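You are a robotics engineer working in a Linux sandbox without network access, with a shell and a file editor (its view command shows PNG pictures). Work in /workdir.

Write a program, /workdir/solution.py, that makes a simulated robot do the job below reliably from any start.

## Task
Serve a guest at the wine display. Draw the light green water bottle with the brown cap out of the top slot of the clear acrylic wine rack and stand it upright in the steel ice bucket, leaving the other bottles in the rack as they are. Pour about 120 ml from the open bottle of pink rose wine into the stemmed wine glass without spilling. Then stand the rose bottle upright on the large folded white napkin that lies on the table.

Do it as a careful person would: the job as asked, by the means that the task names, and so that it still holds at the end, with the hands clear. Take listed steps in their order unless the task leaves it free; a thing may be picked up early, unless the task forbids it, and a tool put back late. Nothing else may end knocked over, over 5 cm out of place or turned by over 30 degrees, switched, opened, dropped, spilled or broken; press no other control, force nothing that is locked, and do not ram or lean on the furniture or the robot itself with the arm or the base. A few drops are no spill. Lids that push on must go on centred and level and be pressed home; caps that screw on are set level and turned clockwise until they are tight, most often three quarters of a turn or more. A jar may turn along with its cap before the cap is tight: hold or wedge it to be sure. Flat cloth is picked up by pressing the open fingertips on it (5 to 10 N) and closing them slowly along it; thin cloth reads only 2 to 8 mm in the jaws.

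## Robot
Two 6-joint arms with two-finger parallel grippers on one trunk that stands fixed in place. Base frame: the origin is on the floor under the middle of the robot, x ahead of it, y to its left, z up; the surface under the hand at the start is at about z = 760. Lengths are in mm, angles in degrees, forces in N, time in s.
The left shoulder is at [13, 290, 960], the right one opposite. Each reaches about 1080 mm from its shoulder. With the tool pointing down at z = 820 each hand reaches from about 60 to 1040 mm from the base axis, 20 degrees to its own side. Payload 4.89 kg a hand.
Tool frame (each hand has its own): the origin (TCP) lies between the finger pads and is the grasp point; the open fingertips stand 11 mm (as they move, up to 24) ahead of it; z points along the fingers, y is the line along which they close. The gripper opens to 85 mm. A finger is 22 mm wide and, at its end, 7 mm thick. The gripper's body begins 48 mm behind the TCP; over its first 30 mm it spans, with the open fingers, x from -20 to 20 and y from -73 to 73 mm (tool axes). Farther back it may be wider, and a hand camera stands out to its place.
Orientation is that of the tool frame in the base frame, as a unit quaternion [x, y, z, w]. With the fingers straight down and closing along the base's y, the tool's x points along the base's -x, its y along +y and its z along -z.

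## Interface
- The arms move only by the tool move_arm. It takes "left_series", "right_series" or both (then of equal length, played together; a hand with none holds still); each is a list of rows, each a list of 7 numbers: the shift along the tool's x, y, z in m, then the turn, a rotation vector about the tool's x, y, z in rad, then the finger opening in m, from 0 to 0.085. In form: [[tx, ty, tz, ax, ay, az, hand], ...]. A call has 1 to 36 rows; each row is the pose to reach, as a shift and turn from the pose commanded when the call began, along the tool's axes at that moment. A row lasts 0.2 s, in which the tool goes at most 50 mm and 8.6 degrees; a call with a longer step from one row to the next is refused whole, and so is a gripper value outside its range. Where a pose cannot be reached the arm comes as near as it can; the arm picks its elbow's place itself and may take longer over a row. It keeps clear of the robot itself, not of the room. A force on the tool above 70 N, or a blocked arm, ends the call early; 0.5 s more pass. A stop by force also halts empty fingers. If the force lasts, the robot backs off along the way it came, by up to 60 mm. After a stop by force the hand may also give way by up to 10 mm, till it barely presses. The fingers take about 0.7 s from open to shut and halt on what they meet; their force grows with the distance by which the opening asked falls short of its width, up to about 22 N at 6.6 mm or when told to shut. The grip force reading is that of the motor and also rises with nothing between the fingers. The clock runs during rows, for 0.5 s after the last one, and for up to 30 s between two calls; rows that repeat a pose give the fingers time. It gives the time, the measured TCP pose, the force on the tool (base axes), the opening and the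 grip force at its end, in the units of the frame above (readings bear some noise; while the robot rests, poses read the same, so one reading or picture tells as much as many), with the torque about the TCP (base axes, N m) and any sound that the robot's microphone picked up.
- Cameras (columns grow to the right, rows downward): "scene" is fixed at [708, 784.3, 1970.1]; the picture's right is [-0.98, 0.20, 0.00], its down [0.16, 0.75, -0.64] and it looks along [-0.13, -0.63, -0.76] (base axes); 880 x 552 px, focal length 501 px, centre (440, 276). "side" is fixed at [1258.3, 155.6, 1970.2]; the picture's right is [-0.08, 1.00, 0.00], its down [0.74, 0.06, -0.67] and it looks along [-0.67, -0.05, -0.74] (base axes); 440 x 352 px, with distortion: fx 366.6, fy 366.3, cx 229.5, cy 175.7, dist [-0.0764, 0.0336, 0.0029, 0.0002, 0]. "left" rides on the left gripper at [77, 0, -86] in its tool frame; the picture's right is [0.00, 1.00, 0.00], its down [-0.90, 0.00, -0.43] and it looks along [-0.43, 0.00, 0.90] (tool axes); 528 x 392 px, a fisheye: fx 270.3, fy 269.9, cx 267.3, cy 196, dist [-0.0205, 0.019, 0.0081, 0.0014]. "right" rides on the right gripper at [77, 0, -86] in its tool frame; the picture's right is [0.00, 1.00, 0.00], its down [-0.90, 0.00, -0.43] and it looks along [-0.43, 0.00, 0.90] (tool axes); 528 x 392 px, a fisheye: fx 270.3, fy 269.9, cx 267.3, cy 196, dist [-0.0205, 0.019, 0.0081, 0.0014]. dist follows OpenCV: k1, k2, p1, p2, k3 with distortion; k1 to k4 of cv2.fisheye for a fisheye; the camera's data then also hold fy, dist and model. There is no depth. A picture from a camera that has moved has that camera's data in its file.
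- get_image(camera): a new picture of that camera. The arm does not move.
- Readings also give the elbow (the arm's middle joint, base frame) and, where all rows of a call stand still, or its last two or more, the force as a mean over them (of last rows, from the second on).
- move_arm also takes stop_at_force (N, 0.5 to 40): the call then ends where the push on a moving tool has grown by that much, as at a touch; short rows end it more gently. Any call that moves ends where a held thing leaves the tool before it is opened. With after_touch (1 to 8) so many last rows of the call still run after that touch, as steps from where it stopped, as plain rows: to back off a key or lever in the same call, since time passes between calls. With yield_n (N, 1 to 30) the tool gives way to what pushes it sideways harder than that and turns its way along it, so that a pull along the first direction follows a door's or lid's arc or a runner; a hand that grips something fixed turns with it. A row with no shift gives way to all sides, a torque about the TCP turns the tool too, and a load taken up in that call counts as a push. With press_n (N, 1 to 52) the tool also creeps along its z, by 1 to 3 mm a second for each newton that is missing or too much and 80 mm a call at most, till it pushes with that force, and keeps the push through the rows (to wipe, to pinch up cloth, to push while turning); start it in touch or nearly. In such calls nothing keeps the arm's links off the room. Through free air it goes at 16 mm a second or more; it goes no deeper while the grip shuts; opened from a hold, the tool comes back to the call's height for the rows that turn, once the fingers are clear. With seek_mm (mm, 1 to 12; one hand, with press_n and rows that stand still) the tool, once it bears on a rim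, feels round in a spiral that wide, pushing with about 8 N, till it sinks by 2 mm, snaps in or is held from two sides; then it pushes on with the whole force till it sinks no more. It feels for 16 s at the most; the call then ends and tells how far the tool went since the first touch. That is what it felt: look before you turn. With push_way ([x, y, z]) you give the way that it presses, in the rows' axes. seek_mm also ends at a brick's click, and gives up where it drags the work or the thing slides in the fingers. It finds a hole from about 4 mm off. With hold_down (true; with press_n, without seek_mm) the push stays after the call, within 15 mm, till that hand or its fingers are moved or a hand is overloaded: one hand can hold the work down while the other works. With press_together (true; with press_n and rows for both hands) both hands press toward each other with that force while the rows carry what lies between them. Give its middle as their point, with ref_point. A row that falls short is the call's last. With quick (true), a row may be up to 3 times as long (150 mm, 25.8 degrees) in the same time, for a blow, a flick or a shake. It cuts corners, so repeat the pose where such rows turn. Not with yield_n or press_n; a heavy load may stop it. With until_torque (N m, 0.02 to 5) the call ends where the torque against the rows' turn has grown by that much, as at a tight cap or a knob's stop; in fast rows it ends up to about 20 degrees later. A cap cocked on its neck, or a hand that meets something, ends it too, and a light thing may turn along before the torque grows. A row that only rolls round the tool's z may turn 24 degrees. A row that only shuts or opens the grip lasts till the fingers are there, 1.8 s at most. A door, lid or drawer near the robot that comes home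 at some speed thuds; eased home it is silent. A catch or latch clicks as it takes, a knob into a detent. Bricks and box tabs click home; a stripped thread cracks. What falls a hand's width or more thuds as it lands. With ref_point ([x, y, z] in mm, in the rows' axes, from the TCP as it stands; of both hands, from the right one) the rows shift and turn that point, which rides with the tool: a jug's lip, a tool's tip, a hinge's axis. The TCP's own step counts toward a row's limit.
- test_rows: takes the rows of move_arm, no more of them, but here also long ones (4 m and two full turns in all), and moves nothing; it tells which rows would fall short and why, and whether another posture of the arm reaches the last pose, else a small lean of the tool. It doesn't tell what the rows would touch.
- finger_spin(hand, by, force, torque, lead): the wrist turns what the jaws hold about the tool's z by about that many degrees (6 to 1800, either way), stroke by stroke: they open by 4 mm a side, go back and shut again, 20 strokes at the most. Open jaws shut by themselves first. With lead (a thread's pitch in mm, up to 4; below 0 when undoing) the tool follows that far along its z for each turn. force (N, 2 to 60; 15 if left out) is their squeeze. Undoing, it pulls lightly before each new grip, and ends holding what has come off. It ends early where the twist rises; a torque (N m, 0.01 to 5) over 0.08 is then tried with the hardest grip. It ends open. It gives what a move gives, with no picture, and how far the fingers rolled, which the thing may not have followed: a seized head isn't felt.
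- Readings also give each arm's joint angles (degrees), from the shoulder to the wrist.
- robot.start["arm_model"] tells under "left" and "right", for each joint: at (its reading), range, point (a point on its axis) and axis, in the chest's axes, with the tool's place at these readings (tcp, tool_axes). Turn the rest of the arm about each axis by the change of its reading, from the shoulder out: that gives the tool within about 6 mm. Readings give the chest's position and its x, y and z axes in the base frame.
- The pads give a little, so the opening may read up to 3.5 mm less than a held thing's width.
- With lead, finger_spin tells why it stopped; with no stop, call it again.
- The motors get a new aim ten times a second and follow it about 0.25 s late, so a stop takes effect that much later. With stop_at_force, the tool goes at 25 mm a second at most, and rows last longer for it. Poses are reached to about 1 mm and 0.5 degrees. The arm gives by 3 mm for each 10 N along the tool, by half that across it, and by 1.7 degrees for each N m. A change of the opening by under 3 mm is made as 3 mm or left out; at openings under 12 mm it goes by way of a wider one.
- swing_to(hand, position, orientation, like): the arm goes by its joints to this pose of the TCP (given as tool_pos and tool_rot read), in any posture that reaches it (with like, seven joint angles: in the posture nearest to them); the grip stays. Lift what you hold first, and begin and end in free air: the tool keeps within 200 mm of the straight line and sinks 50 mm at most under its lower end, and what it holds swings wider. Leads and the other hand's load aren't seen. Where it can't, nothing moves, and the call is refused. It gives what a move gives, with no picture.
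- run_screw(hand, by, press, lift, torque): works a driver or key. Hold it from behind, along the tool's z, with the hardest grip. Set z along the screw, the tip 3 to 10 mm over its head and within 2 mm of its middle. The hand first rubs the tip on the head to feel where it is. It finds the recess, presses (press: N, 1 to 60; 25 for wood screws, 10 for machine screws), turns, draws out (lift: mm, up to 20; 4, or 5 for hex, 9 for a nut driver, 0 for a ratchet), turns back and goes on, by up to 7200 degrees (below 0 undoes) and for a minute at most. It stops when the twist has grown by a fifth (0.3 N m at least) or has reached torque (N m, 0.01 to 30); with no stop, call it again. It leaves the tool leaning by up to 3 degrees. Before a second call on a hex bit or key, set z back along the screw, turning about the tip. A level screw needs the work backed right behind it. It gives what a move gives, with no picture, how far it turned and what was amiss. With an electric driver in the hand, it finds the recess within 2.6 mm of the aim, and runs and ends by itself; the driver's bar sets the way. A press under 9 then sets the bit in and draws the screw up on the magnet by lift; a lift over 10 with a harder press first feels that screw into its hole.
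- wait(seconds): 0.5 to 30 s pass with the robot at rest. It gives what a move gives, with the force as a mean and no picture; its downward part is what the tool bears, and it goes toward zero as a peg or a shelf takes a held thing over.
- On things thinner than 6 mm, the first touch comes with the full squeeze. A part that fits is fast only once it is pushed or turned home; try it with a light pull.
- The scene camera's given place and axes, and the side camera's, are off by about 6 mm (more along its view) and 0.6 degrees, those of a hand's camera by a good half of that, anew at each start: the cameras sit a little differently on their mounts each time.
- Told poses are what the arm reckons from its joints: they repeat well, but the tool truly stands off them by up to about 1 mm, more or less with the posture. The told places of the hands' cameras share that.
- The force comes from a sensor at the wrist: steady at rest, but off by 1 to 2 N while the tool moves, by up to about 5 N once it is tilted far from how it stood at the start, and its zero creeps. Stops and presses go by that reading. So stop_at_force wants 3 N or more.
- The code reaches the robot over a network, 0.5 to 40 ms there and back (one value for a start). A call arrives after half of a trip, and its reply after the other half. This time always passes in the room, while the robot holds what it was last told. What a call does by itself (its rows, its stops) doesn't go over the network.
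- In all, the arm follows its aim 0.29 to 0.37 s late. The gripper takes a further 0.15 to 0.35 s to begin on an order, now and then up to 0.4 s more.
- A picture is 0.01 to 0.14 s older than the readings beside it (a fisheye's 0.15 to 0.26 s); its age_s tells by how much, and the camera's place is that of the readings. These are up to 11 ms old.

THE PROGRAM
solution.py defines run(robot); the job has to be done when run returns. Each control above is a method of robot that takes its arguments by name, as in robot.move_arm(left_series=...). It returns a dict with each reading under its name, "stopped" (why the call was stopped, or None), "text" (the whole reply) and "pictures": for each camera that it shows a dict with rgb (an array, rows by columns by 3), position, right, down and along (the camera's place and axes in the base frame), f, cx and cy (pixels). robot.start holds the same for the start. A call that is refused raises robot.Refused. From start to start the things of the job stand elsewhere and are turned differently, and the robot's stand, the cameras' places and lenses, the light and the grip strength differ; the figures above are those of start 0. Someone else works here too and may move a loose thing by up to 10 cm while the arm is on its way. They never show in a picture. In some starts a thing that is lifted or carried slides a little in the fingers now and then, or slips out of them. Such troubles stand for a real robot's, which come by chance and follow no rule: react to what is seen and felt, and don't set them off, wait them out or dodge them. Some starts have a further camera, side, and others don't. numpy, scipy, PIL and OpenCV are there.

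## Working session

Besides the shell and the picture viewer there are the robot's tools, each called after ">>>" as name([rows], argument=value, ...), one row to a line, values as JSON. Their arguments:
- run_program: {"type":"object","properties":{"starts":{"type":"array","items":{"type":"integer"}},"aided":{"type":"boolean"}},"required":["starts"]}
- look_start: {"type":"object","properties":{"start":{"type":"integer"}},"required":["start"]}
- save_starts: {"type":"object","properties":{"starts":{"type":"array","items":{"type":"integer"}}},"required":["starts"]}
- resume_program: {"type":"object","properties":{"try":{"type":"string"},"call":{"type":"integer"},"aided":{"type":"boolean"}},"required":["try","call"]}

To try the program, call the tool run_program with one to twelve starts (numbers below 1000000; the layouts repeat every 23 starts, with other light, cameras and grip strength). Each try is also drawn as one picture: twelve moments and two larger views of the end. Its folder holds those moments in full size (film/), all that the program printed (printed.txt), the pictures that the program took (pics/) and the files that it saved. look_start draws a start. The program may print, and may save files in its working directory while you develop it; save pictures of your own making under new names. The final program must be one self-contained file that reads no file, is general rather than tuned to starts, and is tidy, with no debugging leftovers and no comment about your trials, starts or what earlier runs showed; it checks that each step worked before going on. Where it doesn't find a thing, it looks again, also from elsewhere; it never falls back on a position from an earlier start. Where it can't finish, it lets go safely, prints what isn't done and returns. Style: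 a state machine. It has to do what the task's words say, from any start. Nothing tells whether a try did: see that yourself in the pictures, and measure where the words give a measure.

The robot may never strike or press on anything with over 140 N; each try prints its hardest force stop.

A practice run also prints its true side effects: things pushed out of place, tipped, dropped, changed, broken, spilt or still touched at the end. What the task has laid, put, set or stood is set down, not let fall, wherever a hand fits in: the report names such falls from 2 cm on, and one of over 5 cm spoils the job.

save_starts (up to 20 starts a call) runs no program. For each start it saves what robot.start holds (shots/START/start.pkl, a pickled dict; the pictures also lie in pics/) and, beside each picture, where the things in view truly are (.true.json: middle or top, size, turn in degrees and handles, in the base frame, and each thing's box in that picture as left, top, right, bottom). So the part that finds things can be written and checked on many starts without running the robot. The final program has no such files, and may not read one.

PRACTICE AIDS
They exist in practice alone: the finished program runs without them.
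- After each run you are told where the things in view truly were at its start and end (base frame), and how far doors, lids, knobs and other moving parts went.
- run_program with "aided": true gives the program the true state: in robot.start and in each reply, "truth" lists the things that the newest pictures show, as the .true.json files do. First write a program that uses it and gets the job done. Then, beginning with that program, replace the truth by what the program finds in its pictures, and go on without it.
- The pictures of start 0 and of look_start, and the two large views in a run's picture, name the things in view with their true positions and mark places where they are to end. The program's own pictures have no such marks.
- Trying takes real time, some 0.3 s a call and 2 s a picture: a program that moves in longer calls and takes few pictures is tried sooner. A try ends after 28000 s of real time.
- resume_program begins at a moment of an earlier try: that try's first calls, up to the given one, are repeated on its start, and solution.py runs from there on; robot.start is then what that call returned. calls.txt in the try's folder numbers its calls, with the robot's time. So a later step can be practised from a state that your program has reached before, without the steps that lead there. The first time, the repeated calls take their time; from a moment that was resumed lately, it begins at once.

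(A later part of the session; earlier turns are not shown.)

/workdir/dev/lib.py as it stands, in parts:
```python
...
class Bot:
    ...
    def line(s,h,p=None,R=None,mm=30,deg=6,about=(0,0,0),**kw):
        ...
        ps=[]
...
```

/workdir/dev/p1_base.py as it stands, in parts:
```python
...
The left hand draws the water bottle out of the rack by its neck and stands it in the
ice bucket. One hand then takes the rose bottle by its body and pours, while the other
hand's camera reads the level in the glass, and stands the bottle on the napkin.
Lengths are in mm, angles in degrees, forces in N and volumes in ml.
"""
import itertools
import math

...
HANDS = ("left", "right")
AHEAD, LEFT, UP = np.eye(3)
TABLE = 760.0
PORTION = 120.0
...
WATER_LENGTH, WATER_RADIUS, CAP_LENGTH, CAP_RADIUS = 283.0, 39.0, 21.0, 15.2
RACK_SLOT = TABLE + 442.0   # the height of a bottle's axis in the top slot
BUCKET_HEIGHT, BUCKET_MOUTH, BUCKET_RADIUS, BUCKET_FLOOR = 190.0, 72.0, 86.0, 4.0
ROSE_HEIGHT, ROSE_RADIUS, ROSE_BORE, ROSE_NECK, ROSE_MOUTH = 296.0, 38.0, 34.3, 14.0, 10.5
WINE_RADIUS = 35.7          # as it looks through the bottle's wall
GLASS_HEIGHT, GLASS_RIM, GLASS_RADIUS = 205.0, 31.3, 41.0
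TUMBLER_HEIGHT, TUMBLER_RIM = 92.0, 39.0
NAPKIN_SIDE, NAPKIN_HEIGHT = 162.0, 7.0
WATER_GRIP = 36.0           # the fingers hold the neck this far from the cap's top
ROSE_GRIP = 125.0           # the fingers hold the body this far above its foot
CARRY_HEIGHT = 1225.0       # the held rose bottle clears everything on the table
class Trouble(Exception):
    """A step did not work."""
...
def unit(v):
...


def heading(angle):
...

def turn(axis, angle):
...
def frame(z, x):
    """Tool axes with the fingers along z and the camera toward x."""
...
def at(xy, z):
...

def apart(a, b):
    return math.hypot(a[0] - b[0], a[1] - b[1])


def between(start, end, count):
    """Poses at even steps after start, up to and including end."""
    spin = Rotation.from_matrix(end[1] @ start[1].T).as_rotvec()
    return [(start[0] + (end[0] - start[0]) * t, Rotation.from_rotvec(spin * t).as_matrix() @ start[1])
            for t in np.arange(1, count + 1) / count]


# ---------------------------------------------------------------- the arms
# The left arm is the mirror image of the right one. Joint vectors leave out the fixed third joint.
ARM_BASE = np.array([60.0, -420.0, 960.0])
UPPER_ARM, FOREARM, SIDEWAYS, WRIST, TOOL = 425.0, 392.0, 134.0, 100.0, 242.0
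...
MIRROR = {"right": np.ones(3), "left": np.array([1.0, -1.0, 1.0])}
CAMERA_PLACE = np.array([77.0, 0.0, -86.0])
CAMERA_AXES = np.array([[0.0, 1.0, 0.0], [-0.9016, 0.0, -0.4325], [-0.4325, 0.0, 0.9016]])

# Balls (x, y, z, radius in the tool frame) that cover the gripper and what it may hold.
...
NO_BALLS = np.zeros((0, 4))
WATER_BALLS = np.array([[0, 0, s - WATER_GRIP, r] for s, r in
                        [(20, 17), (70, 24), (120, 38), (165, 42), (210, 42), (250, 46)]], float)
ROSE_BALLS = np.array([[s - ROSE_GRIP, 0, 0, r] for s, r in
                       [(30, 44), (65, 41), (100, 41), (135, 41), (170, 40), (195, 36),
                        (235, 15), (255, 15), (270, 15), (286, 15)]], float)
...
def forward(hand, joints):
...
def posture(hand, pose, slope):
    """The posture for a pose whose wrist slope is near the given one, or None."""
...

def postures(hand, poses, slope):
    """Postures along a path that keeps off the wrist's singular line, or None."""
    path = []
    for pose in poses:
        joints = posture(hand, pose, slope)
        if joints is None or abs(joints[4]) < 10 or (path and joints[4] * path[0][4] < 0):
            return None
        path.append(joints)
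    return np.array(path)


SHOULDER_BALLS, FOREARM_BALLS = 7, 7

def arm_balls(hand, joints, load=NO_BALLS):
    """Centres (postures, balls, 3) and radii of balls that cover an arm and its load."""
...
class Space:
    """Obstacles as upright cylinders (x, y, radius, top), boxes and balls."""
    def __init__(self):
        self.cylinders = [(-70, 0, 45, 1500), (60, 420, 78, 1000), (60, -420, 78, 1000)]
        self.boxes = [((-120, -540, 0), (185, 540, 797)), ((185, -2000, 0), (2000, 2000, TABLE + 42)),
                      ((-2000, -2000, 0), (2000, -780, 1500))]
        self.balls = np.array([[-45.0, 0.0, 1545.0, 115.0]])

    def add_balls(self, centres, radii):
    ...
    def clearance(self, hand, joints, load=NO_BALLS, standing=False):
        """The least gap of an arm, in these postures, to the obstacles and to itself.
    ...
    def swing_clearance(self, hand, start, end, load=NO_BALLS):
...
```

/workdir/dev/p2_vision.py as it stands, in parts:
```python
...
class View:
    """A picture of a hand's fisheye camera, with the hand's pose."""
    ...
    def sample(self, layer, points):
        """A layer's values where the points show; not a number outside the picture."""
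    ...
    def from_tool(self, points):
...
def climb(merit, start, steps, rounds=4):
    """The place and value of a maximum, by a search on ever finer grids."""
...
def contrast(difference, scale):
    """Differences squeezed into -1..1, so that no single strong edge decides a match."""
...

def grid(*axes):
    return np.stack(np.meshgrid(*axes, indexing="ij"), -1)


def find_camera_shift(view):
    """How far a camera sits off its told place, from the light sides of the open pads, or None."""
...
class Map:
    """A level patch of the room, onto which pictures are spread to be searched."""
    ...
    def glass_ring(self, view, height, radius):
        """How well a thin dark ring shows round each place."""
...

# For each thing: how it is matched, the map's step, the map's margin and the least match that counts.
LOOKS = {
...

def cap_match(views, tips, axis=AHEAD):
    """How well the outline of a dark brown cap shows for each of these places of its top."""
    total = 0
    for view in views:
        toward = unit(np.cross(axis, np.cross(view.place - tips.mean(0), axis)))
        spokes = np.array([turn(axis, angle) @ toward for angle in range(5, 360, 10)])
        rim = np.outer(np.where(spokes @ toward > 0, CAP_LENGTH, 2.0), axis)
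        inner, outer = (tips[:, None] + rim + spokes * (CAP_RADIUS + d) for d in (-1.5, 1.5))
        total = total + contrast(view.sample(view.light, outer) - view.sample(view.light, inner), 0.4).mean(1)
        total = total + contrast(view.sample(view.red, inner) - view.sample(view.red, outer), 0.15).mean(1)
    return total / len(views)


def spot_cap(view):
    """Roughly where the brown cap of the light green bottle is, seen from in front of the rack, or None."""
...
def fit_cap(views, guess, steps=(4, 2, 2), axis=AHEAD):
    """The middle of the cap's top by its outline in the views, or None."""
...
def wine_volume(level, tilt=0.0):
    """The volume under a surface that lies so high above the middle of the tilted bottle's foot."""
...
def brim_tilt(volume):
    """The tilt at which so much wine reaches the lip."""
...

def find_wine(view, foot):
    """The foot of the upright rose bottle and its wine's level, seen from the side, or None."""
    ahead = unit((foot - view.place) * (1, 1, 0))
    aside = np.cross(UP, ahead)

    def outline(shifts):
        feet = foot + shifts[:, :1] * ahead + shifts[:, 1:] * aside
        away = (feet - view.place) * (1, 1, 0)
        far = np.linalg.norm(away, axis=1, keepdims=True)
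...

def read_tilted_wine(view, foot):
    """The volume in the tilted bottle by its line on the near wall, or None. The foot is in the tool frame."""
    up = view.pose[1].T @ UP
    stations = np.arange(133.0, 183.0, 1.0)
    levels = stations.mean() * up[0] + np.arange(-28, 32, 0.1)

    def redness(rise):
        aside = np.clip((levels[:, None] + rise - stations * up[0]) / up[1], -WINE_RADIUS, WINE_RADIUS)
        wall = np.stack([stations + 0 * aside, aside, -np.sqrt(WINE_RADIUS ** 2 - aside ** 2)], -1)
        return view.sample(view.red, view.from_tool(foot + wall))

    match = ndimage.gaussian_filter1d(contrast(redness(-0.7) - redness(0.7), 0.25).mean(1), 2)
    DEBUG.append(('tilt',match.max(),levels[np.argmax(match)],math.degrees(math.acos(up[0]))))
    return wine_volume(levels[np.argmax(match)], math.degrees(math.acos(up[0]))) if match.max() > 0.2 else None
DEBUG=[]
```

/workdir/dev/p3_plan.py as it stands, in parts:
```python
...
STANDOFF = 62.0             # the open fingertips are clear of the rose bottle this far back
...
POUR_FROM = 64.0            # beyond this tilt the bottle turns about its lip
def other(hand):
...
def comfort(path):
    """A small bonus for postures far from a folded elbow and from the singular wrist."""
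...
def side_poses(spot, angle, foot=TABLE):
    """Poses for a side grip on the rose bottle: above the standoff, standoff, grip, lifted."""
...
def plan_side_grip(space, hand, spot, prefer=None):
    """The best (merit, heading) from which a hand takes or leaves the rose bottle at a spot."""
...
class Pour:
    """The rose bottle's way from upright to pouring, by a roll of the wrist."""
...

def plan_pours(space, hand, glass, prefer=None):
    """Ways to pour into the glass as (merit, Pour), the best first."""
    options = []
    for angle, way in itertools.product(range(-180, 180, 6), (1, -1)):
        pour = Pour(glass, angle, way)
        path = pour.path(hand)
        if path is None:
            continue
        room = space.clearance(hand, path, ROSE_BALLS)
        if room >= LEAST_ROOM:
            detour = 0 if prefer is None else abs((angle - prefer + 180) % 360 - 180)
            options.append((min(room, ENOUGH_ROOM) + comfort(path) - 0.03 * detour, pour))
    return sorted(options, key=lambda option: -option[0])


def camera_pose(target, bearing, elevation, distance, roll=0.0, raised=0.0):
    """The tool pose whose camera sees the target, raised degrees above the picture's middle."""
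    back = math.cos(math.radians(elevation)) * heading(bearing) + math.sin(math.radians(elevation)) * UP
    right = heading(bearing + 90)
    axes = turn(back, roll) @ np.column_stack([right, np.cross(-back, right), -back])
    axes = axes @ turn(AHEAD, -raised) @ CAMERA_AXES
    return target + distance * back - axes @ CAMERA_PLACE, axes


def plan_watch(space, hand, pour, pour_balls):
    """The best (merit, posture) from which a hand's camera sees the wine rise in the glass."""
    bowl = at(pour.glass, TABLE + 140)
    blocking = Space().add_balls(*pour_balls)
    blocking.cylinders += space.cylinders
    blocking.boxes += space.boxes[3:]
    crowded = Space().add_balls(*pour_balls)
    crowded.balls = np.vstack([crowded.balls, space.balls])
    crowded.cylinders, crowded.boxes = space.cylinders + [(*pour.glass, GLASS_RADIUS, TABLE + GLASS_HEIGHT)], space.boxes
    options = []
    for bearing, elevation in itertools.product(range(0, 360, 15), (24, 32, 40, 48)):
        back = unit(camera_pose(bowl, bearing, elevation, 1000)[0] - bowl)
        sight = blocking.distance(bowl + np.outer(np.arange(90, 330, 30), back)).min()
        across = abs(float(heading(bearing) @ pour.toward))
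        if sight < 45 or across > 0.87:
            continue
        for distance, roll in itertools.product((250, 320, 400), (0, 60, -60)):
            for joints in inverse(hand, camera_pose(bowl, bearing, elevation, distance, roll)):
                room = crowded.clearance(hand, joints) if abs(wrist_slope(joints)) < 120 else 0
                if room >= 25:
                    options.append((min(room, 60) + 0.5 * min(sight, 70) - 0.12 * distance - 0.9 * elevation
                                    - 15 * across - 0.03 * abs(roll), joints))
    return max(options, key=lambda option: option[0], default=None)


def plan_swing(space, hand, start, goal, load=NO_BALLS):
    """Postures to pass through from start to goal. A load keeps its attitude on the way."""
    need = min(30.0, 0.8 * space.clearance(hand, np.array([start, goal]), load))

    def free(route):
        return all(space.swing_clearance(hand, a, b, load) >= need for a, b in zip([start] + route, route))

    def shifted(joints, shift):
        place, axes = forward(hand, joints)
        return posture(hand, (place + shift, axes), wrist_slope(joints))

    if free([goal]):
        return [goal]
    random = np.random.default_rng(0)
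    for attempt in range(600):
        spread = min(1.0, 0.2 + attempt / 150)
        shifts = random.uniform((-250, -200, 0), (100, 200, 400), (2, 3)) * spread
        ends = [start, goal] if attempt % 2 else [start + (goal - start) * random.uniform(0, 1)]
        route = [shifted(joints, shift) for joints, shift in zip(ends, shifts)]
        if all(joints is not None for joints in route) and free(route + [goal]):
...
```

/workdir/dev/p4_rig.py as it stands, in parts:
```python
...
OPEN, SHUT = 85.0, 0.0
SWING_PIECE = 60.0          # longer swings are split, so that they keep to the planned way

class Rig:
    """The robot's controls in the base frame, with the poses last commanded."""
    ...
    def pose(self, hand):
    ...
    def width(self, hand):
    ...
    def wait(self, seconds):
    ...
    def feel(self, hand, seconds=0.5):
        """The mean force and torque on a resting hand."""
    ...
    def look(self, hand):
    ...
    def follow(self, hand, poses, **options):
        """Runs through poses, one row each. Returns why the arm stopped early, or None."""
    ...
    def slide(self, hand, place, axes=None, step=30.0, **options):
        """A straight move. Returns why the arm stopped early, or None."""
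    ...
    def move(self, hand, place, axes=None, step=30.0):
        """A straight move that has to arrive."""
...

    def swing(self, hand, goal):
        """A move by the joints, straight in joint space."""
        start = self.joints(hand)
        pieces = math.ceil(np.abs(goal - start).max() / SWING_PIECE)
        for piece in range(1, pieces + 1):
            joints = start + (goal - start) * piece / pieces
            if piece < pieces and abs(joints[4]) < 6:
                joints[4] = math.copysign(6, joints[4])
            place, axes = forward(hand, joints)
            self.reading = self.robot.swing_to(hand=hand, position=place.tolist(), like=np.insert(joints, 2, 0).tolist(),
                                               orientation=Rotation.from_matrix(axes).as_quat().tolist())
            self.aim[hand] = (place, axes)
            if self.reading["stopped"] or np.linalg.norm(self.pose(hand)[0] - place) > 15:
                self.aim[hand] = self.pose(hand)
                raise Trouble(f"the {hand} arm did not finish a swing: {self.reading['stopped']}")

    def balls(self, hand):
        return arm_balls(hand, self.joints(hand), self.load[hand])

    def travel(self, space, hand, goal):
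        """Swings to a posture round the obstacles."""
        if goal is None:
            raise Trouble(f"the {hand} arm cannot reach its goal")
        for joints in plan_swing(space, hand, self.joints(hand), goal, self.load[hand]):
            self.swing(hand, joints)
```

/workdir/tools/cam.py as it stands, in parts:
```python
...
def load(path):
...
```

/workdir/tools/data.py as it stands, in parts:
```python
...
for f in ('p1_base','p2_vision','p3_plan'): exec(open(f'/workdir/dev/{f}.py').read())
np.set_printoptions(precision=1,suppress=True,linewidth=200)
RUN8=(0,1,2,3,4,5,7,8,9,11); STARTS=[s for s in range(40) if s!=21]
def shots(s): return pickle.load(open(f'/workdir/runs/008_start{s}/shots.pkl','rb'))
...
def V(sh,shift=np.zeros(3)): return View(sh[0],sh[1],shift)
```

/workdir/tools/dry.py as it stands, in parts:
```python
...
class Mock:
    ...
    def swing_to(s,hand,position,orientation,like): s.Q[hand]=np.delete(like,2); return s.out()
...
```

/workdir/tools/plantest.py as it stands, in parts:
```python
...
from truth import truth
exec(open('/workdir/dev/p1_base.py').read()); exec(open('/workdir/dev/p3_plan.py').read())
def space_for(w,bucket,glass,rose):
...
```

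```bash
cd /workdir && python3 - <<'EOF'
import re
s=open('dev/p1_base.py').read()
s=s.replace('''ice bucket. One hand then takes the rose bottle by its body and pours, while the other
hand's camera reads the level in the glass, and stands the bottle on the napkin.
''','''ice bucket. One hand then takes the rose bottle by its body, pours while its camera reads
the wine's line in the bottle, and stands the bottle on the napkin. The other hand's camera
keeps an eye on the glass and on the napkin.
''')
s=s.replace("import itertools\n","import collections\nimport itertools\n")
i=s.index('def postures('); j=s.index('SHOULDER_BALLS, FOREARM_BALLS =')
s=s[:i]+'''def postures(hand, poses, slope):
    """The postures along a path, or None if a pose is out of reach."""
    path = [posture(hand, pose, slope) for pose in poses]
    return None if any(joints is None for joints in path) else np.array(path)


'''+s[j:]
s=s.replace('''        self.boxes = [((-120, -540, 0), (185, 540, 797)), ((185, -2000, 0), (2000, 2000, TABLE + 42)),
                      ((-2000, -2000, 0), (2000, -780, 1500))]
''','''        self.boxes = [((-120, -540, 0), (185, 540, 797)), ((185, -2000, 0), (2000, 2000, TABLE + 42))]
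''')
s=s.replace('''CAMERA_AXES = np.array([[0.0, 1.0, 0.0], [-0.9016, 0.0, -0.4325], [-0.4325, 0.0, 0.9016]])\n''','')
s=s.replace('''def apart(a, b):''','''def grid(*axes):
    return np.stack(np.meshgrid(*axes, indexing="ij"), -1)


def apart(a, b):''')
s=s.replace('''# ---------------------------------------------------------------- the arms''','''DOWN = frame(-UP, -AHEAD)           # fingers down, camera toward the robot
FACING = frame(AHEAD, UP)           # fingers toward the rack, camera on top
ASTRIDE = frame(AHEAD, -LEFT)       # fingers toward the rack, one above the other


# ---------------------------------------------------------------- the arms''')
s=s.replace('''            for t in np.arange(1, count + 1) / count]


DOWN''','''            for t in np.arange(1, count + 1) / count]


DOWN''')
open('dev/p1_base.py','w').write(s)

s=open('dev/p2_vision.py').read()
s=s.replace('''def grid(*axes):
    return np.stack(np.meshgrid(*axes, indexing="ij"), -1)


''','')
i=s.index('# For each thing: how'); j=s.index('def cap_match')
s=s[:i]+'''# How a thing is matched: the map's step and margin, the least match that counts, and how far from
# its last place a single view may be trusted to tell it from other things.
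Looks = collections.namedtuple("Looks", "matcher step margin enough reach")
LOOKS = {
    "glass": Looks(lambda area, view: area.glass_ring(view, TABLE + GLASS_HEIGHT, GLASS_RIM), 1.5, 40, 0.22, 20),
    "rose": Looks(lambda area, view: area.glass_ring(view, TABLE + ROSE_HEIGHT, 12.2), 1.5, 20, 0.33, 25),
    "tumbler": Looks(lambda area, view: area.glass_ring(view, TABLE + TUMBLER_HEIGHT, TUMBLER_RIM), 1.5, 48, 0.08, 20),
    "bucket": Looks(Map.steel_rim, 2.5, 90, 0.45, 120),
    "napkin": Looks(Map.white_square, 3.0, 125, 0.6, 120),
}


def find_anywhere(name, views):
    """Where on the table two of the views agree on a thing, or None."""
    matcher, step, margin, enough, _ = LOOKS[name]
    area = Map((170 - margin, -680 - margin), (780 + margin, 600 + margin), step)
    slack = -0.002 * (grid(*[np.arange(-4, 5) * step] * 2) ** 2).sum(-1)
    second, first = np.sort([ndimage.grey_dilation(matcher(area, view), structure=slack) for view in views], 0)[-2:]
    match = np.minimum((first + second) / 2, 2 * second)
    best = np.unravel_index(np.argmax(match), match.shape)
    log('anywhere',name,match[best],match[np.linalg.norm(area.places-area.places[best],axis=-1)>40].max(),area.places[best])
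    return area.places[best] if match[best] > enough else None


def find_near(name, view, spot):
    """Where one view shows a thing near its last place, or None."""
    matcher, step, margin, enough, reach = LOOKS[name]
    area = Map(spot - reach - margin, spot + reach + margin, step / 2)
    match = np.where(np.linalg.norm(area.places - spot, axis=-1) <= reach, matcher(area, view), -1)
    best = np.unravel_index(np.argmax(match), match.shape)
    log('near',name,match[best],area.places[best])
    return area.places[best] if match[best] > enough and apart(area.places[best], spot) < reach - 2 else None


'''+s[j:]
i=s.index('def find_wine'); j=s.index('def read_tilted_wine')
s=s[:i]+'''def level_match(view, feet, levels):
    """How well the near edge of the wine's surface shows, for upright bottles with these feet and levels."""
    toward = unit((view.place - feet.mean(0)) * (1, 1, 0))
    arc = np.array([turn(UP, angle) @ toward for angle in range(-44, 45, 4)]) * WINE_RADIUS
    below, above = (view.sample(view.red, (feet + np.outer(levels + d, UP))[:, None] + arc) for d in (-1.0, 1.0))
    return contrast(below - above, 0.15).mean(1)


def read_level(view, foot):
    """How high above its foot the wine stands in the upright bottle, or None."""
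    levels = np.arange(70, 215, 0.25)
    match = ndimage.gaussian_filter1d(level_match(view, foot[None], levels), 1.5)
    log('level',match.max(),levels[np.argmax(match)])
    return float(levels[np.argmax(match)]) if match.max() > 0.3 else None


def find_rose_foot(view, foot):
    """The rose bottle's foot, by the wine's outline as seen from the side, or None."""
    level = read_level(view, foot)
    if level is None:
        return None
    heights = np.outer(np.append(np.arange(3, 16, 1.0), np.arange(16, 90, 5.0)), -UP)

    def outline(trials):
        feet = foot + trials * (1, 1, 0)
        away = (feet - view.place) * (1, 1, 0)
        far = np.linalg.norm(away, axis=1, keepdims=True)
        total = 0
        for side in (1, -1):
            out = side * np.cross(UP, away) * np.sqrt(far ** 2 - WINE_OUTLINE ** 2) / far ** 2 - away * WINE_OUTLINE / far ** 2
            inner, outer = (view.sample(view.red, (feet + np.outer(trials[:, 2], UP) + out * (WINE_OUTLINE + d))[:, None] + heights)
                            for d in (-1.5, 1.5))
            total = total + contrast(inner - outer, 0.25).mean(1) / 2
        return total + 0.5 * level_match(view, feet, trials[:, 2]) - 0.0004 * (trials[:, :2] ** 2).sum(1)

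    seeds = grid(np.arange(-14, 15, 1.4), np.arange(-14, 15, 1.4), level + np.arange(-6, 7, 1.0)).reshape(-1, 3)
    best, match = climb(outline, seeds[np.argmax(outline(seeds))], (0.6, 0.6, 0.4), 2)
    log('foot',match,best)
    return foot + best * (1, 1, 0) if match > 0.4 else None


'''+s[j:]
s=s.replace("DEBUG=[]\n",'''

def shows_wine(view, glass):
    """Whether the bowl of the glass looks pink."""
    bowl = at(glass, TABLE + 122) + grid(*[np.arange(-12, 13, 4.0)] * 2, [0.0]).reshape(-1, 3)
    log('pink',np.nanmedian(view.sample(view.red, bowl)))
    return np.nanmedian(view.sample(view.red, bowl)) > 0.06
''')
s=s.replace("    DEBUG.append(('tilt',match.max(),levels[np.argmax(match)],math.degrees(math.acos(up[0]))))","    log('tilt',match.max(),levels[np.argmax(match)],math.degrees(math.acos(up[0])),wine_volume(levels[np.argmax(match)], math.degrees(math.acos(up[0]))))")
s=re.sub(r"DEBUG.append\(\((.*)\)\)\n",r"log(\1)\n",s)
open('dev/p2_vision.py','w').write(s)
s=open('dev/p1_base.py').read()
s=s.replace("WINE_RADIUS = 35.7          # as it looks through the bottle's wall","WINE_RADIUS, WINE_OUTLINE = 35.3, 37.4      # as the wine looks through the wall, from in front and at the sides")
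open('dev/p1_base.py','w').write(s)

s=open('dev/p3_plan.py').read()
i=s.index('def camera_pose'); j=s.index('def plan_swing')
s=s[:i]+'''def plan_watch(space, hand, target, taken=()):
    """The best posture for a hand's camera to look down on a target, away from places already taken."""
    middle = DOWN @ turn(LEFT, -13) @ UP
    options = []
    for bearing, elevation, distance in itertools.product(range(0, 360, 20), (84, 70, 56, 44), (330, 410, 510, 640)):
        back = math.cos(math.radians(elevation)) * heading(bearing) + math.sin(math.radians(elevation)) * UP
        camera = target + distance * back
        axes = turn(np.cross(back, middle), math.degrees(math.acos(-middle @ back))) @ DOWN
        joints = posture(hand, (camera - axes @ CAMERA_PLACE, axes), 0)
        if joints is None or any(np.linalg.norm(camera - place) < 130 for place in taken):
            continue
        sight = space.distance(target + np.outer(np.arange(130, distance - 60, 30), back)).min()
        room = space.clearance(hand, joints) if sight > 25 else 0
        if room > 30:
            merit = min(room, 60) + min(sight, 60) - 0.12 * distance + 0.4 * elevation + comfort(joints[None])
            options.append((merit, joints))
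    return max(options, key=lambda option: option[0], default=(0, None))[1]


'''+s[j:]
s=s.replace('''        path = pour.path(hand)
        if path is None:
            continue''','''        path = pour.path(hand)
        if path is None or not (np.all(path[:, 4] > 10) or np.all(path[:, 4] < -10)):
            continue''')
s=s.replace('''def plan_pours(space, hand, glass, prefer=None):
    """Ways to pour into the glass as (merit, Pour), the best first."""''','''def plan_pour(space, hand, glass, prefer=None, shun=()):
    """The best (merit, Pour) into the glass, unlike the pours to shun, or None."""''')
s=s.replace('''        pour = Pour(glass, angle, way)
        path = pour.path(hand)
''','''        pour = Pour(glass, angle, way)
        path = None if any(pour.toward @ tried.toward > 0.9 for tried in shun) else pour.path(hand)
''')
s=s.replace("    return sorted(options, key=lambda option: -option[0])","    return max(options, key=lambda option: option[0], default=None)")
s=s.replace('''def plan_swing(''','''def turn_down(joints):
    """Postures that bring the level left hand to point down, its jaws always above and below the load."""
    pan = 10.0
    route = []
    for reach, height, slope, yaw, roll in ((400, 1520, 90, -8, -90), (330, 1610, 0, 8, 0), (330, 1610, 0, 90, 0)):
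        far, high = reach, height - ARM_BASE[2]
        elbow = math.acos((far ** 2 + high ** 2 - UPPER_ARM ** 2 - FOREARM ** 2) / (2 * UPPER_ARM * FOREARM))
        lift = math.atan2(far, high) - math.atan2(FOREARM * math.sin(elbow), UPPER_ARM + FOREARM * math.cos(elbow))
        route.append(np.array([pan, *np.degrees([lift, elbow, lift + elbow]), yaw, roll]) - (0, 0, 0, slope, 0, 0))
    return route


def plan_swing(''')
open('dev/p3_plan.py','w').write(s)

s=open('dev/p4_rig.py').read()
s=s.replace("SWING_PIECE = 60.0          # longer swings are split, so that they keep to the planned way","SWING_PIECE = 50.0          # longer swings are split, so that they keep to the planned way")
i=s.index('    def swing(self'); j=s.index('    def balls(')
s=s[:i]+'''    def swing(self, hand, goal):
        """A move straight in joint space, in short pieces where the wrist nears its singular line."""
        joints, piece = self.joints(hand), SWING_PIECE
        while np.abs(goal - joints).max() > 1e-6:
            step = (goal - joints) / math.ceil(np.abs(goal - joints).max() / piece)
            if piece > 25 and np.abs(np.linspace(joints[4], joints[4] + step[4], 9)).min() < 20:
                piece = 25.0
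                continue
            place, axes = forward(hand, joints + step)
            try:
                self.reading = self.robot.swing_to(
                    hand=hand, position=place.tolist(), like=np.insert(joints + step, 2, 0).tolist(),
                    orientation=Rotation.from_matrix(axes).as_quat().tolist())
            except self.robot.Refused as refusal:
                log('refused',refusal,joints,step)
                if piece < 5:
                    raise Trouble(f"the {hand} arm cannot swing on: {refusal}")
                piece /= 2
                continue
            self.aim[hand], joints, piece = (place, axes), joints + step, SWING_PIECE
            if np.abs(self.joints(hand)-joints).max()>6: log('off',joints,self.joints(hand))
            if self.reading["stopped"] or np.linalg.norm(self.pose(hand)[0] - place) > 15:
                self.aim[hand] = self.pose(hand)
                raise Trouble(f"the {hand} arm did not finish a swing: {self.reading['stopped']}")

    def feel_down(self, hand, expected):
        """Lowers a held thing till it stands. Returns whether it did so with the hand near the expected height."""
        place = self.aim[hand][0]
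        if self.slide(hand, at(place, expected + 14), step=10, stop_at_force=6):
            return self.aim[hand][0][2] < expected + 30
        return bool(self.slide(hand, at(place, expected - 14), step=1, stop_at_force=6))

'''+s[j:]
open('dev/p4_rig.py','w').write(s)
EOF
cat > dev/p5_job.py <<'EOF'


# ---------------------------------------------------------------- the job

SURVEY = np.array([400.0, -160.0, 1420.0])      # of the right hand; the left one mirrors it
PARKING = np.array([400.0, -470.0, 1430.0])
TALLEST = TABLE + ROSE_HEIGHT + 5
HEIGHTS = {"glass": GLASS_HEIGHT, "rose": ROSE_HEIGHT, "bucket": BUCKET_HEIGHT, "napkin": NAPKIN_HEIGHT}
ZONES = [(560, -60), (400, 80), (560, 160), (380, -300), (420, 360), (600, -260), (300, -100)]
STEPS = ("the water bottle stands in the bucket", "the wine is poured", "the rose bottle stands on the napkin")
RETRIES = 4


class Job:
    """The state machine. Each state is a method that returns the next one, or None at the end."""

    def __init__(self, robot):
        self.rig = Rig(robot)
        self.done = 0               # how many of the steps are done
        self.hand = "left"          # the hand at work
        self.holding = None
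        self.spots = {}             # where the things on the table were last seen
        self.rack = None            # where the cap was at first; the furniture is reckoned from it
        self.cap = None
        self.angle = None           # the heading of the hand with the rose bottle
        self.foot = None            # the held rose bottle's foot in the tool frame
        self.level = None           # the wine's level in it
        self.full = None            # the volume in it before pouring
        self.pours = []

    def run(self):
        state, troubles = self.survey, collections.Counter()
        while state:
            try:
                log('STATE',state.__name__,self.rig.reading['clock'])
                state = state()
            except (Trouble, self.rig.robot.Refused) as trouble:
                print(f"{state.__name__}: {trouble}")
                log('TROUBLE',state.__name__,trouble,self.rig.reading['clock'])
                troubles[state] += 1
                if state == self.give_up:
                    break
                state = self.recover if troubles[state] <= RETRIES else self.give_up
        print("Not done: " + "; ".join(STEPS[self.done:]) if self.done < len(STEPS) else "The guest is served.")

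    # -------------------------------------------------------- helpers

    def space(self, hand, without=(), alone=False):
        """What a hand has to keep clear of."""
        space = Space()
        (x, y), slack = ((650, -80), 130) if self.rack is None else (self.rack[:2], 0)
        space.boxes += [((x - 14, y - 200 - slack, 0), (2000, y + 200 + slack, RACK_SLOT + 133)),
                        ((x - 8, y + 195 - slack, 0), (2000, 2000, 1620)),
                        ((x - 220, -2000, 0), (x + slack, y - 740 + slack, 1380))]
        if self.done == 0:
            space.boxes.append(((185, -700, 0), (2000, 700, TALLEST)))
        shapes = {"bucket": [(BUCKET_RADIUS, BUCKET_HEIGHT), (34, 240), (22, BUCKET_FLOOR + WATER_LENGTH)],
                  "rose": [(ROSE_RADIUS, 225), (16, ROSE_HEIGHT + NAPKIN_HEIGHT)],
                  "glass": [(GLASS_RADIUS, GLASS_HEIGHT)], "tumbler": [(TUMBLER_RIM + 3, TUMBLER_HEIGHT)]}
        for name, spot in self.spots.items():
            if name not in without and name != self.holding:
                space.cylinders += [(*spot, radius, TABLE + top) for radius, top in shapes.get(name, [])]
        return space if alone else space.add_balls(*self.rig.balls(other(hand)))

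    def go(self, hand, pose, slope):
        self.rig.travel(self.space(hand), hand, posture(hand, pose, slope))

    def park(self, hand):
        self.go(hand, (PARKING * MIRROR[hand], DOWN), 0)

    def watch(self, hand, target, busy=None, without=(), taken=()):
        """Takes a free hand to where it sees a target, clear of the postures that the other arm will be busy in."""
        space = self.space(hand, without)
        if busy is not None:
            space.add_balls(*arm_balls(other(hand), busy, self.rig.load[other(hand)]))
        self.rig.travel(self.space(hand), hand, plan_watch(space, hand, target, taken))

    def search(self, name, hand, views=()):
        """Looks for a thing from one place after another till two views agree on it."""
        views = list(views)
        zones = [self.spots[name]] * 3 + ZONES if name in self.spots else ZONES
        for zone in zones:
            try:
                self.watch(hand, at(zone, TABLE + HEIGHTS[name]), without=[name], taken=[view.place for view in views])
            except Trouble:
                continue
            views.append(self.rig.look(hand))
            spot = find_anywhere(name, views) if len(views) > 1 else None
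            if spot is not None:
                self.spots[name] = spot
                return
        raise Trouble(f"the {name} is nowhere to be seen")

    def in_place(self, name, hand, slack):
        """Looks at a thing again and notes where it is. Returns whether it is still within slack of its last place."""
        last = self.spots[name]
        spot = find_near(name, self.rig.look(hand), last)
        if spot is not None:
            self.spots[name] = spot
        return spot is not None and apart(spot, last) <= slack

    def take(self, name, balls):
        self.holding, self.rig.load[self.hand] = name, balls
        self.rig.grip(self.hand, SHUT)
        self.check_hold()

    def release(self):
        self.holding, self.rig.load[self.hand] = None, NO_BALLS
        self.rig.grip(self.hand, OPEN)

    def holds(self):
        expected = {"water": 2 * CAP_RADIUS, "rose": 2 * ROSE_RADIUS}.get(self.holding)
        return expected is not None and abs(self.rig.width(self.hand) - expected) < 6

    def check_hold(self):
        if not self.holds():
            raise Trouble(f"the {self.holding} bottle is not in the jaws")

    # -------------------------------------------------------- looking round

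    def survey(self):
        """Both hands look down on the table."""
        rig, views = self.rig, []
        for hand in HANDS:
            self.go(hand, (SURVEY * MIRROR[hand], DOWN), 0)
        for hand in HANDS:
            view = rig.look(hand)
            shift = find_camera_shift(View(view.picture, view.pose, np.zeros(3)))
            log('shift',hand,shift)
            if shift is not None:
                rig.camera_shift[hand] = shift
            views.append(View(view.picture, view.pose, rig.camera_shift[hand]))
        missing = []
        for name in ("bucket", "napkin") if self.done == 0 else LOOKS:
            spot = find_anywhere(name, views)
            if spot is not None:
                self.spots[name] = spot
            elif name != "tumbler":
                missing.append(name)
        for name in missing:
            hand = "left" if name == "bucket" else "right"
            self.park(other(hand))
            self.search(name, hand, views)
        return self.reach_rose if self.done else self.find_water

    # -------------------------------------------------------- the water bottle

    def find_water(self):
        """The left hand finds the cap and lines up in front of it."""
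        rig, self.hand = self.rig, "left"
        self.park("right")
        tip = None
        for aside in (-60, -200, 60):
            if tip is None:
                self.go("left", (np.array([470.0, aside, RACK_SLOT]), FACING), 90)
                tip = spot_cap(rig.look("left"))
        views = []
        for standoff, axes in ((120, FACING), (70, ASTRIDE)):
            if tip is not None:
                rig.move("left", tip - standoff * AHEAD, axes)
                views.append(rig.look("left"))
                tip = fit_cap(views, tip, (5, 2, len(views) - 1))
        if tip is None:
            raise Trouble("the brown cap is not to be seen")
        self.cap = tip
        if self.rack is None:
            self.rack = tip
        return self.grip_water

    def grip_water(self):
        rig = self.rig
        rig.move("left", self.cap - 45 * AHEAD)
        tip = fit_cap([rig.look("left")], self.cap, (0, 1.5, 1.5))
        if tip is None or np.linalg.norm(tip - self.cap) > 6:
            raise Trouble("the cap is not where it was")
        if rig.slide("left", self.cap + WATER_GRIP * AHEAD, step=10, stop_at_force=6):
            raise Trouble("the hand met something before the neck")
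        self.take("water", WATER_BALLS)
        return self.draw_water

    def draw_water(self):
        """Pulls straight back, taking the bottle's weight over before its heel leaves the rack."""
        rig = self.rig
        for drawn, raised in ((100, 0.0), (155, 4.0), (220, 4.0)):
            x = self.rack[0] + WATER_GRIP - drawn
            if x < rig.aim["left"][0][0]:
                rig.move("left", (x, *self.cap[1:]), turn(LEFT, -raised) @ ASTRIDE, step=10)
                self.check_hold()
                log('draw',drawn,rig.reading['left_force'],rig.reading['left_wrist_torque'],rig.width('left'))
        rig.move("left", at(rig.aim["left"][0], 1420), step=25)
        return self.upend_water

    def upend_water(self):
        for joints in turn_down(self.rig.joints("left")):
            self.check_hold()
            self.rig.swing("left", joints)
            log('upend',self.rig.reading['left_force'],self.rig.reading['left_wrist_torque'],self.rig.width('left'))
        return self.place_water

    def place_water(self):
        """Lowers the bottle into the bucket, looking at the bucket again on the way."""
        rig, hanging = self.rig, WATER_LENGTH - WATER_GRIP
        self.check_hold()
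        self.go("left", (at(self.spots["bucket"], TALLEST + hanging + 45), DOWN), 0)
        for above in (0, 40):
            if above:
                rig.move("left", at(self.spots["bucket"], TABLE + BUCKET_HEIGHT + hanging + above))
            if not self.in_place("bucket", "left", 15):
                rig.move("left", at(rig.aim["left"][0], TALLEST + hanging + 45))
                if not self.in_place("bucket", "left", 15):
                    self.search("bucket", "right")
                    self.park("right")
                raise Trouble("the bucket is not where it was")
        self.check_hold()
        rig.move("left", at(self.spots["bucket"], rig.aim["left"][0][2]))
        if not rig.feel_down("left", TABLE + BUCKET_FLOOR + hanging):
            raise Trouble("the bottle did not come to stand on the bucket's floor")
        log('down',rig.pose('left')[0],rig.reading['left_force'])
        self.release()
        return self.check_water

    def check_water(self):
        rig, top = self.rig, TABLE + BUCKET_FLOOR + WATER_LENGTH
        rig.move("left", at(rig.aim["left"][0], top + 60))
        tip = fit_cap([rig.look("left")], at(self.spots["bucket"], top), (6, 6, 0), -UP)
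        rig.move("left", at(rig.aim["left"][0], CARRY_HEIGHT))
        if tip is None:
            print("The water bottle is let go in the bucket, but its cap is not to be seen upright there.")
        self.done = 1
        return self.survey

    # -------------------------------------------------------- the rose bottle

    def choose_hand(self):
        """The hand that can take the rose bottle and do what is left with it, and the heading of its grip."""
        options = []
        for hand in ("right", "left"):
            grip = plan_side_grip(self.space(hand, ["rose"], alone=True), hand, self.spots["rose"])
            if grip:
                plans = [grip, plan_side_grip(self.space(hand, ["rose"], alone=True), hand, self.spots["napkin"])]
                if self.done < 2:
                    plans.append(plan_pour(self.space(hand, ["rose", "glass"], alone=True), hand, self.spots["glass"]))
                options.append((min(plan[0] if plan else -100 for plan in plans), hand, grip[1]))
                log('choose',options[-1])
                if options[-1][0] > 20:
                    break
        if not options:
            raise Trouble("neither hand can get at the rose bottle")
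        return max(options)[1:]

    def reach_rose(self):
        """Brings the open hand above the place from which it will close in on the bottle."""
        rig = self.rig
        self.hand, self.angle = self.choose_hand()
        self.park(other(self.hand))
        above = side_poses(self.spots["rose"], self.angle)[0]
        self.go(self.hand, above, 90)
        rig.move(self.hand, at(above[0], TALLEST + 70))
        if not self.in_place("rose", self.hand, 12):
            raise Trouble("the rose bottle is not where it was")
        return self.grip_rose

    def grip_rose(self):
        rig, hand = self.rig, self.hand
        back = side_poses(self.spots["rose"], self.angle)[1][0]
        rig.move(hand, at(back, rig.aim[hand][0][2]))
        if rig.slide(hand, back, step=10, stop_at_force=6):
            raise Trouble("the hand met something on its way down")
        foot = find_rose_foot(rig.look(hand), at(self.spots["rose"], TABLE))
        if foot is None:
            raise Trouble("the rose bottle is not in front of the hand")
        self.spots["rose"] = foot[:2]
        _, back, grip, _ = side_poses(foot, self.angle)
        rig.move(hand, back[0])
        if rig.slide(hand, grip[0], step=8, stop_at_force=5):
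            raise Trouble("the fingers met the rose bottle")
        self.foot = -ROSE_GRIP * AHEAD
        view = rig.look(hand)
        self.level = read_level(view, view.from_tool(self.foot))
        log('tare',*rig.feel(hand,2))
        self.take("rose", ROSE_BALLS)
        return self.lift_rose

    def lift_rose(self):
        rig, hand = self.rig, self.hand
        rig.move(hand, rig.aim[hand][0] + 30 * UP, step=8)
        self.check_hold()
        log('weigh',*rig.feel(hand,2))
        rig.move(hand, at(rig.aim[hand][0], CARRY_HEIGHT), step=25)
        return self.carry_to_glass if self.done < 2 else self.carry_to_napkin

    def follow_slide(self):
        """Notes how far the upright bottle has slid in the jaws, by its wine's level."""
        self.check_hold()
        view = self.rig.look(self.hand)
        level = read_level(view, view.from_tool(self.foot))
        log('slide',level,self.level)
        if level is not None and self.level is not None and -2 < self.level - level < 60:
            self.foot = self.foot - (self.level - level) * AHEAD

    def carry_to_glass(self):
        """Takes the bottle to the glass; the other hand checks that the glass is still there."""
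        rig, hand, watcher = self.rig, self.hand, other(self.hand)
        self.park(watcher)
        plan = plan_pour(self.space(hand, ["glass"], alone=True), hand, self.spots["glass"], self.angle, self.pours)
        if plan is None:
            raise Trouble("there is no room to pour")
        self.tipping = plan[1]
        log('pour plan',plan[0],plan[1].angle,plan[1].way)
        self.go(hand, self.tipping.pose(0), 90)
        self.angle = self.tipping.angle
        self.watch(watcher, at(self.spots["glass"], TABLE + GLASS_HEIGHT), self.tipping.path(hand), ["glass"])
        if not self.in_place("glass", watcher, 15):
            self.search("glass", watcher)
            raise Trouble("the glass is not where it was")
        self.follow_slide()
        return self.pour

    def tilt(self, start, end, pace):
        count = max(1, math.ceil(abs(end - start) / pace))
        stopped = self.rig.follow(self.hand, [self.tipping.pose(t) for t in np.linspace(start, end, count + 1)[1:]])
        if stopped:
            raise Trouble(f"the bottle was stopped while tilting: {stopped}")
        return end

    def volume(self):
        volume = read_tilted_wine(self.rig.look(self.hand), self.foot)
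        if volume is None:
            self.pours.append(self.tipping)
            raise Trouble("the wine's line is not to be seen")
        return volume

    def pour(self):
        """Tilts just past the brim, so that the wine runs slowly, till the portion has left the bottle."""
        rig, watcher = self.rig, other(self.hand)
        self.tipping.glass, self.tipping.reach = self.spots["glass"], ROSE_HEIGHT + self.foot[0]
        rig.move(self.hand, *self.tipping.pose(0))
        log('weigh',*rig.feel(self.hand,2))
        tilt = self.tilt(0, POUR_FROM, 3.5)
        ready = brim_tilt(self.volume()) - 3
        tilt = self.tilt(tilt, ready, 2)
        if not self.in_place("glass", watcher, 10):
            raise Trouble("the glass is not under the lip")
        rig.wait(1)
        left = self.volume()
        if self.full is None:
            self.full = left
        for _ in range(3):
            if self.full - left < PORTION - 10:
                tilt = self.tilt(self.let_run(tilt, left), ready, 3)
                rig.wait(1.5)
                left = self.volume()
        log('POURED',self.full-left)
        self.tilt(self.tilt(tilt, POUR_FROM, 3), 0, 3.5)
        log('weigh',*rig.feel(self.hand,2))
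        view = self.rig.look(self.hand); l=read_level(view, view.from_tool(self.foot)); log('upright',self.level and l and wine_volume(self.level)-wine_volume(l))
        self.level = optimize.brentq(lambda level: wine_volume(level) - left, 0, ROSE_HEIGHT)
        if self.full - left < PORTION - 20 or not shows_wine(rig.look(watcher), self.spots["glass"]):
            raise Trouble("the portion is not in the glass")
        print(f"Poured {self.full - left:.0f} ml.")
        self.done = 2
        return self.carry_to_napkin

    def let_run(self, tilt, left):
        """Keeps the wine running gently till the portion is nearly out. Returns the tilt at that moment."""
        goal, lead = self.full - PORTION, 0.0
        history = [(self.rig.reading["clock"], left)]
        for _ in range(70):
            tilt = self.tilt(tilt, min(brim_tilt(left) + lead, brim_tilt(goal) + 3.5), 1.5)
            left = self.volume()
            history.append((self.rig.reading["clock"], left))
            (then, before), (now, _) = history[-3:][0], history[-1]
            flow = max(0.0, (before - left) / (now - then))
            log('run',now,tilt,lead,flow,self.full-left,self.rig.reading[self.hand+'_force'])
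            if left - 0.8 * flow <= goal:
                break
            wanted = 11.0 if left - goal > 35 else 7.0
            lead += 0.3 if flow < 0.6 * wanted else -0.2 if flow > 1.5 * wanted else 0.0
        return tilt

    def carry_to_napkin(self):
        """Takes the bottle above the napkin; the other hand checks that the napkin is still there."""
        hand, watcher = self.hand, other(self.hand)
        self.check_hold()
        self.park(watcher)
        plan = plan_side_grip(self.space(hand, alone=True), hand, self.spots["napkin"], self.angle)
        if plan is None:
            raise Trouble("there is no room to set the bottle down")
        log('napkin plan',plan)
        self.angle = plan[1]
        above, back, grip, lifted = side_poses(self.spots["napkin"], self.angle)
        self.go(hand, lifted, 90)
        busy = postures(hand, between(lifted, grip, 4) + between(back, above, 4), 90)
        self.watch(watcher, at(self.spots["napkin"], TABLE), busy)
        if not self.in_place("napkin", watcher, 15):
            if not self.in_place("napkin", watcher, 15):
                self.search("napkin", watcher)
            raise Trouble("the napkin is not where it was")
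        self.follow_slide()
        return self.place_rose

    def place_rose(self):
        rig, hand = self.rig, self.hand
        standing = TABLE + NAPKIN_HEIGHT - self.foot[0]
        rig.move(hand, at(self.spots["napkin"], CARRY_HEIGHT))
        rig.move(hand, at(self.spots["napkin"], standing + 60), step=25)
        last = self.spots["napkin"]
        if not self.in_place("napkin", other(hand), 20) and self.spots["napkin"] is not last:
            raise Trouble("the napkin is not where it was")
        self.check_hold()
        log('weigh',*rig.feel(hand,2))
        if not rig.feel_down(hand, standing):
            raise Trouble("the bottle did not come to stand on the napkin")
        log('down',rig.pose(hand)[0],rig.reading[hand+'_force'],standing)
        self.spots["rose"] = rig.aim[hand][0][:2]
        self.release()
        log('tare',*rig.feel(hand,2))
        return self.check_rose

    def check_rose(self):
        rig, hand = self.rig, self.hand
        place, axes = rig.aim[hand]
        rig.move(hand, place - STANDOFF * axes[:, 2], step=15)
        rig.move(hand, at(rig.aim[hand][0], TALLEST + 70))
        standing = self.in_place("rose", hand, 20)
        rig.move(hand, at(rig.aim[hand][0], CARRY_HEIGHT))
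        self.in_place("napkin", other(hand), 20)
        if not standing or apart(self.spots["rose"], self.spots["napkin"]) > NAPKIN_SIDE / 2 - ROSE_RADIUS:
            raise Trouble("the rose bottle does not stand on the napkin")
        self.done = 3
        return self.finish

    def finish(self):
        for hand in (other(self.hand), self.hand):
            self.park(hand)
        return None

    # -------------------------------------------------------- when something goes wrong

    def back_off(self):
        """Takes the hand at work up into free air, with the rose bottle upright if it holds it."""
        rig, hand = self.rig, self.hand
        if not self.holds():
            self.release()
        place, axes = rig.aim[hand]
        if self.holding == "rose" and axes[2, 0] < 0.99:
            tilt = math.degrees(math.acos(axes[2, 0]))
            self.tilt(tilt, 0, 3.5)
        elif self.holding == "water":
            if axes[2, 2] < -0.9:
                rig.move(hand, at(place, max(place[2], TALLEST + WATER_LENGTH + 10)))
        elif place[2] < CARRY_HEIGHT - 1:
            if not self.holding and axes[2, 2] > -0.5 and (place[2] < TALLEST or self.done == 0):
                rig.move(hand, place - STANDOFF * axes[:, 2], step=15)
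            rig.move(hand, at(rig.aim[hand][0], CARRY_HEIGHT))

    def recover(self):
        self.back_off()
        if self.holding == "water":
            place, axes = self.rig.aim["left"]
            return self.place_water if axes[2, 2] < -0.9 else self.draw_water if place[2] < 1300 else self.upend_water
        if self.holding == "rose":
            return self.carry_to_glass if self.done < 2 else self.carry_to_napkin
        return self.survey if self.done < 3 else None

    def give_up(self):
        """Stands a held bottle on the napkin or where it was, and takes the hands clear."""
        self.back_off()
        return self.finish


def run(robot):
    Job(robot).run()
EOF
cat > dev/p9_debug.py <<'EOF'


import time as _time
np.set_printoptions(precision=2,suppress=True,linewidth=250)
_T0=_time.time()
def log(*a):
    with open('log.txt','a') as f: f.write(' '.join('%.2f'%x if isinstance(x,(float,np.floating)) else str(x) for x in a)+'\n')
_run=run
class _Spy:
    def __init__(s,r): s.r=r; s.start=r.start; s.Refused=r.Refused; s.T={}; s.n=0; s.note(r.start)
    def note(s,r):
        for t in r.get('truth') or []:
            c=t.get('centre') or t.get('top'); n=t['name']
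            if n in ('mineral water bottle','rose wine bottle','wine bucket','wine glass','folded napkin'):
                if n not in s.T or np.abs(np.subtract(s.T[n],c)).max()>2: log('  truth',n,c,r['clock'])
                s.T[n]=c
    def __getattr__(s,k):
        def f(**a):
            r=getattr(s.r,k)(**a); s.n+=1; s.note(r)
            if k=='get_image':
                import pickle; h=a['camera']; log('  pic',s.n,h)
                if h in HANDS: pickle.dump((r['pictures'][h],(np.array(r[h+'_tool_pos']),Rotation.from_quat(r[h+'_tool_rot']).as_matrix()),dict(s.T)),open('p%03d.pkl'%s.n,'wb'))
            if r.get('stopped'): log('  stopped',s.n,r['stopped'])
            x=[l for l in r.get('text','').split('\n') if l and not l.startswith(('left_','right_','clock','chest','truth'))]
            if x and k!='get_image': log('  text',s.n,x)
            return r
        return f
def run(robot):
    _run(_Spy(robot)); log('wall',_time.time()-_T0)
EOF
cat > tools/build.sh <<'EOF'
#!/bin/bash
cd /workdir; cat dev/p1_base.py dev/p2_vision.py dev/p3_plan.py dev/p4_rig.py dev/p5_job.py dev/p9_debug.py > solution.py; python3 -m py_compile solution.py && wc -l solution.py
EOF
chmod +x tools/build.sh; tools/build.sh
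sed -i "s/^np.set_printoptions/DEBUG=[]\ndef log(*a): DEBUG.append(a)\nnp.set_printoptions/" tools/data.py
python3 - <<'EOF'
exec(open('/workdir/tools/data.py').read())
for s in RUN8:
    d=shots(s)
    if 'rose_c' not in d: continue
    cs=find_camera_shift(V(d['survey_right'])); T=at(d['rose_c'][2]['rose wine bottle'],760); o=[]
    for off in ([3,-4,0],[-7,6,0]):
        v=V(d['rose_c'],cs); f=find_rose_foot(v,T+off); o+=[f is not None and (v.pose[1].T@(f-T))[1:],'%.2f'%DEBUG[-1][1],DEBUG[-1][2][2].round(1),'|']
    print(s,*o,read_level(V(d['rose_d'],cs),T),round(DEBUG[-1][1],2))
S=Space(); 
for cx,cy in ((653,47),(653,-203),(753,-53),(703,-203)):
    S=Space(); S.boxes+=[((cx-14,cy-200,0),(2000,cy+200,1335)),((cx-8,cy+195,0),(2000,2000,1620)),((185,-700,0),(2000,700,1061))]
    S.add_balls(*arm_balls('right',posture('right',(np.array([400,-470,1430.]),DOWN),0)))
    q=posture('left',(np.array([cx+36-220,cy,1420.]),turn(LEFT,-4)@ASTRIDE),90); print(q)
    for g in turn_down(q):
        zs=[forward('left',x)[1][2] for x in np.linspace(q,g,20)]
        print('  ',g,forward('left',g)[0],round(S.swing_clearance('left',q,g,WATER_BALLS)),np.abs(np.array(zs)[:,0]).max().round(2)); q=g
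EOF
```

```text
1255 solution.py
0 [-0.9  0. ] 0.66 177.2 | [-1.1  0.8] 0.65 177.0 | 178.0 0.76
1 [-0.3 -1.9] 0.61 186.0 | [-0.3 -1. ] 0.57 185.8 | 185.0 0.5
3 [ 0. -1.] 0.82 194.1 | [0.1 0.2] 0.79 194.0 | 195.25 0.62
4 [3.7 7.6] 0.47 148.4 | [1.4 0.6] 0.44 151.5 | 151.0 0.63
5 [1.  0.3] 0.93 197.4 | [0.9 2.1] 0.92 197.3 | 198.25 0.88
7 [-1.2 -3. ] 0.80 171.7 | [-1.4 -1.3] 0.75 171.2 | 171.25 0.58
8 [ 0.1 -0.9] 0.92 176.0 | [0.2 0.4] 0.90 175.7 | 176.0 0.65Traceback (most recent call last):
  File "<stdin>", line 7, in <module>
IndexError: invalid index to scalar variable.
```

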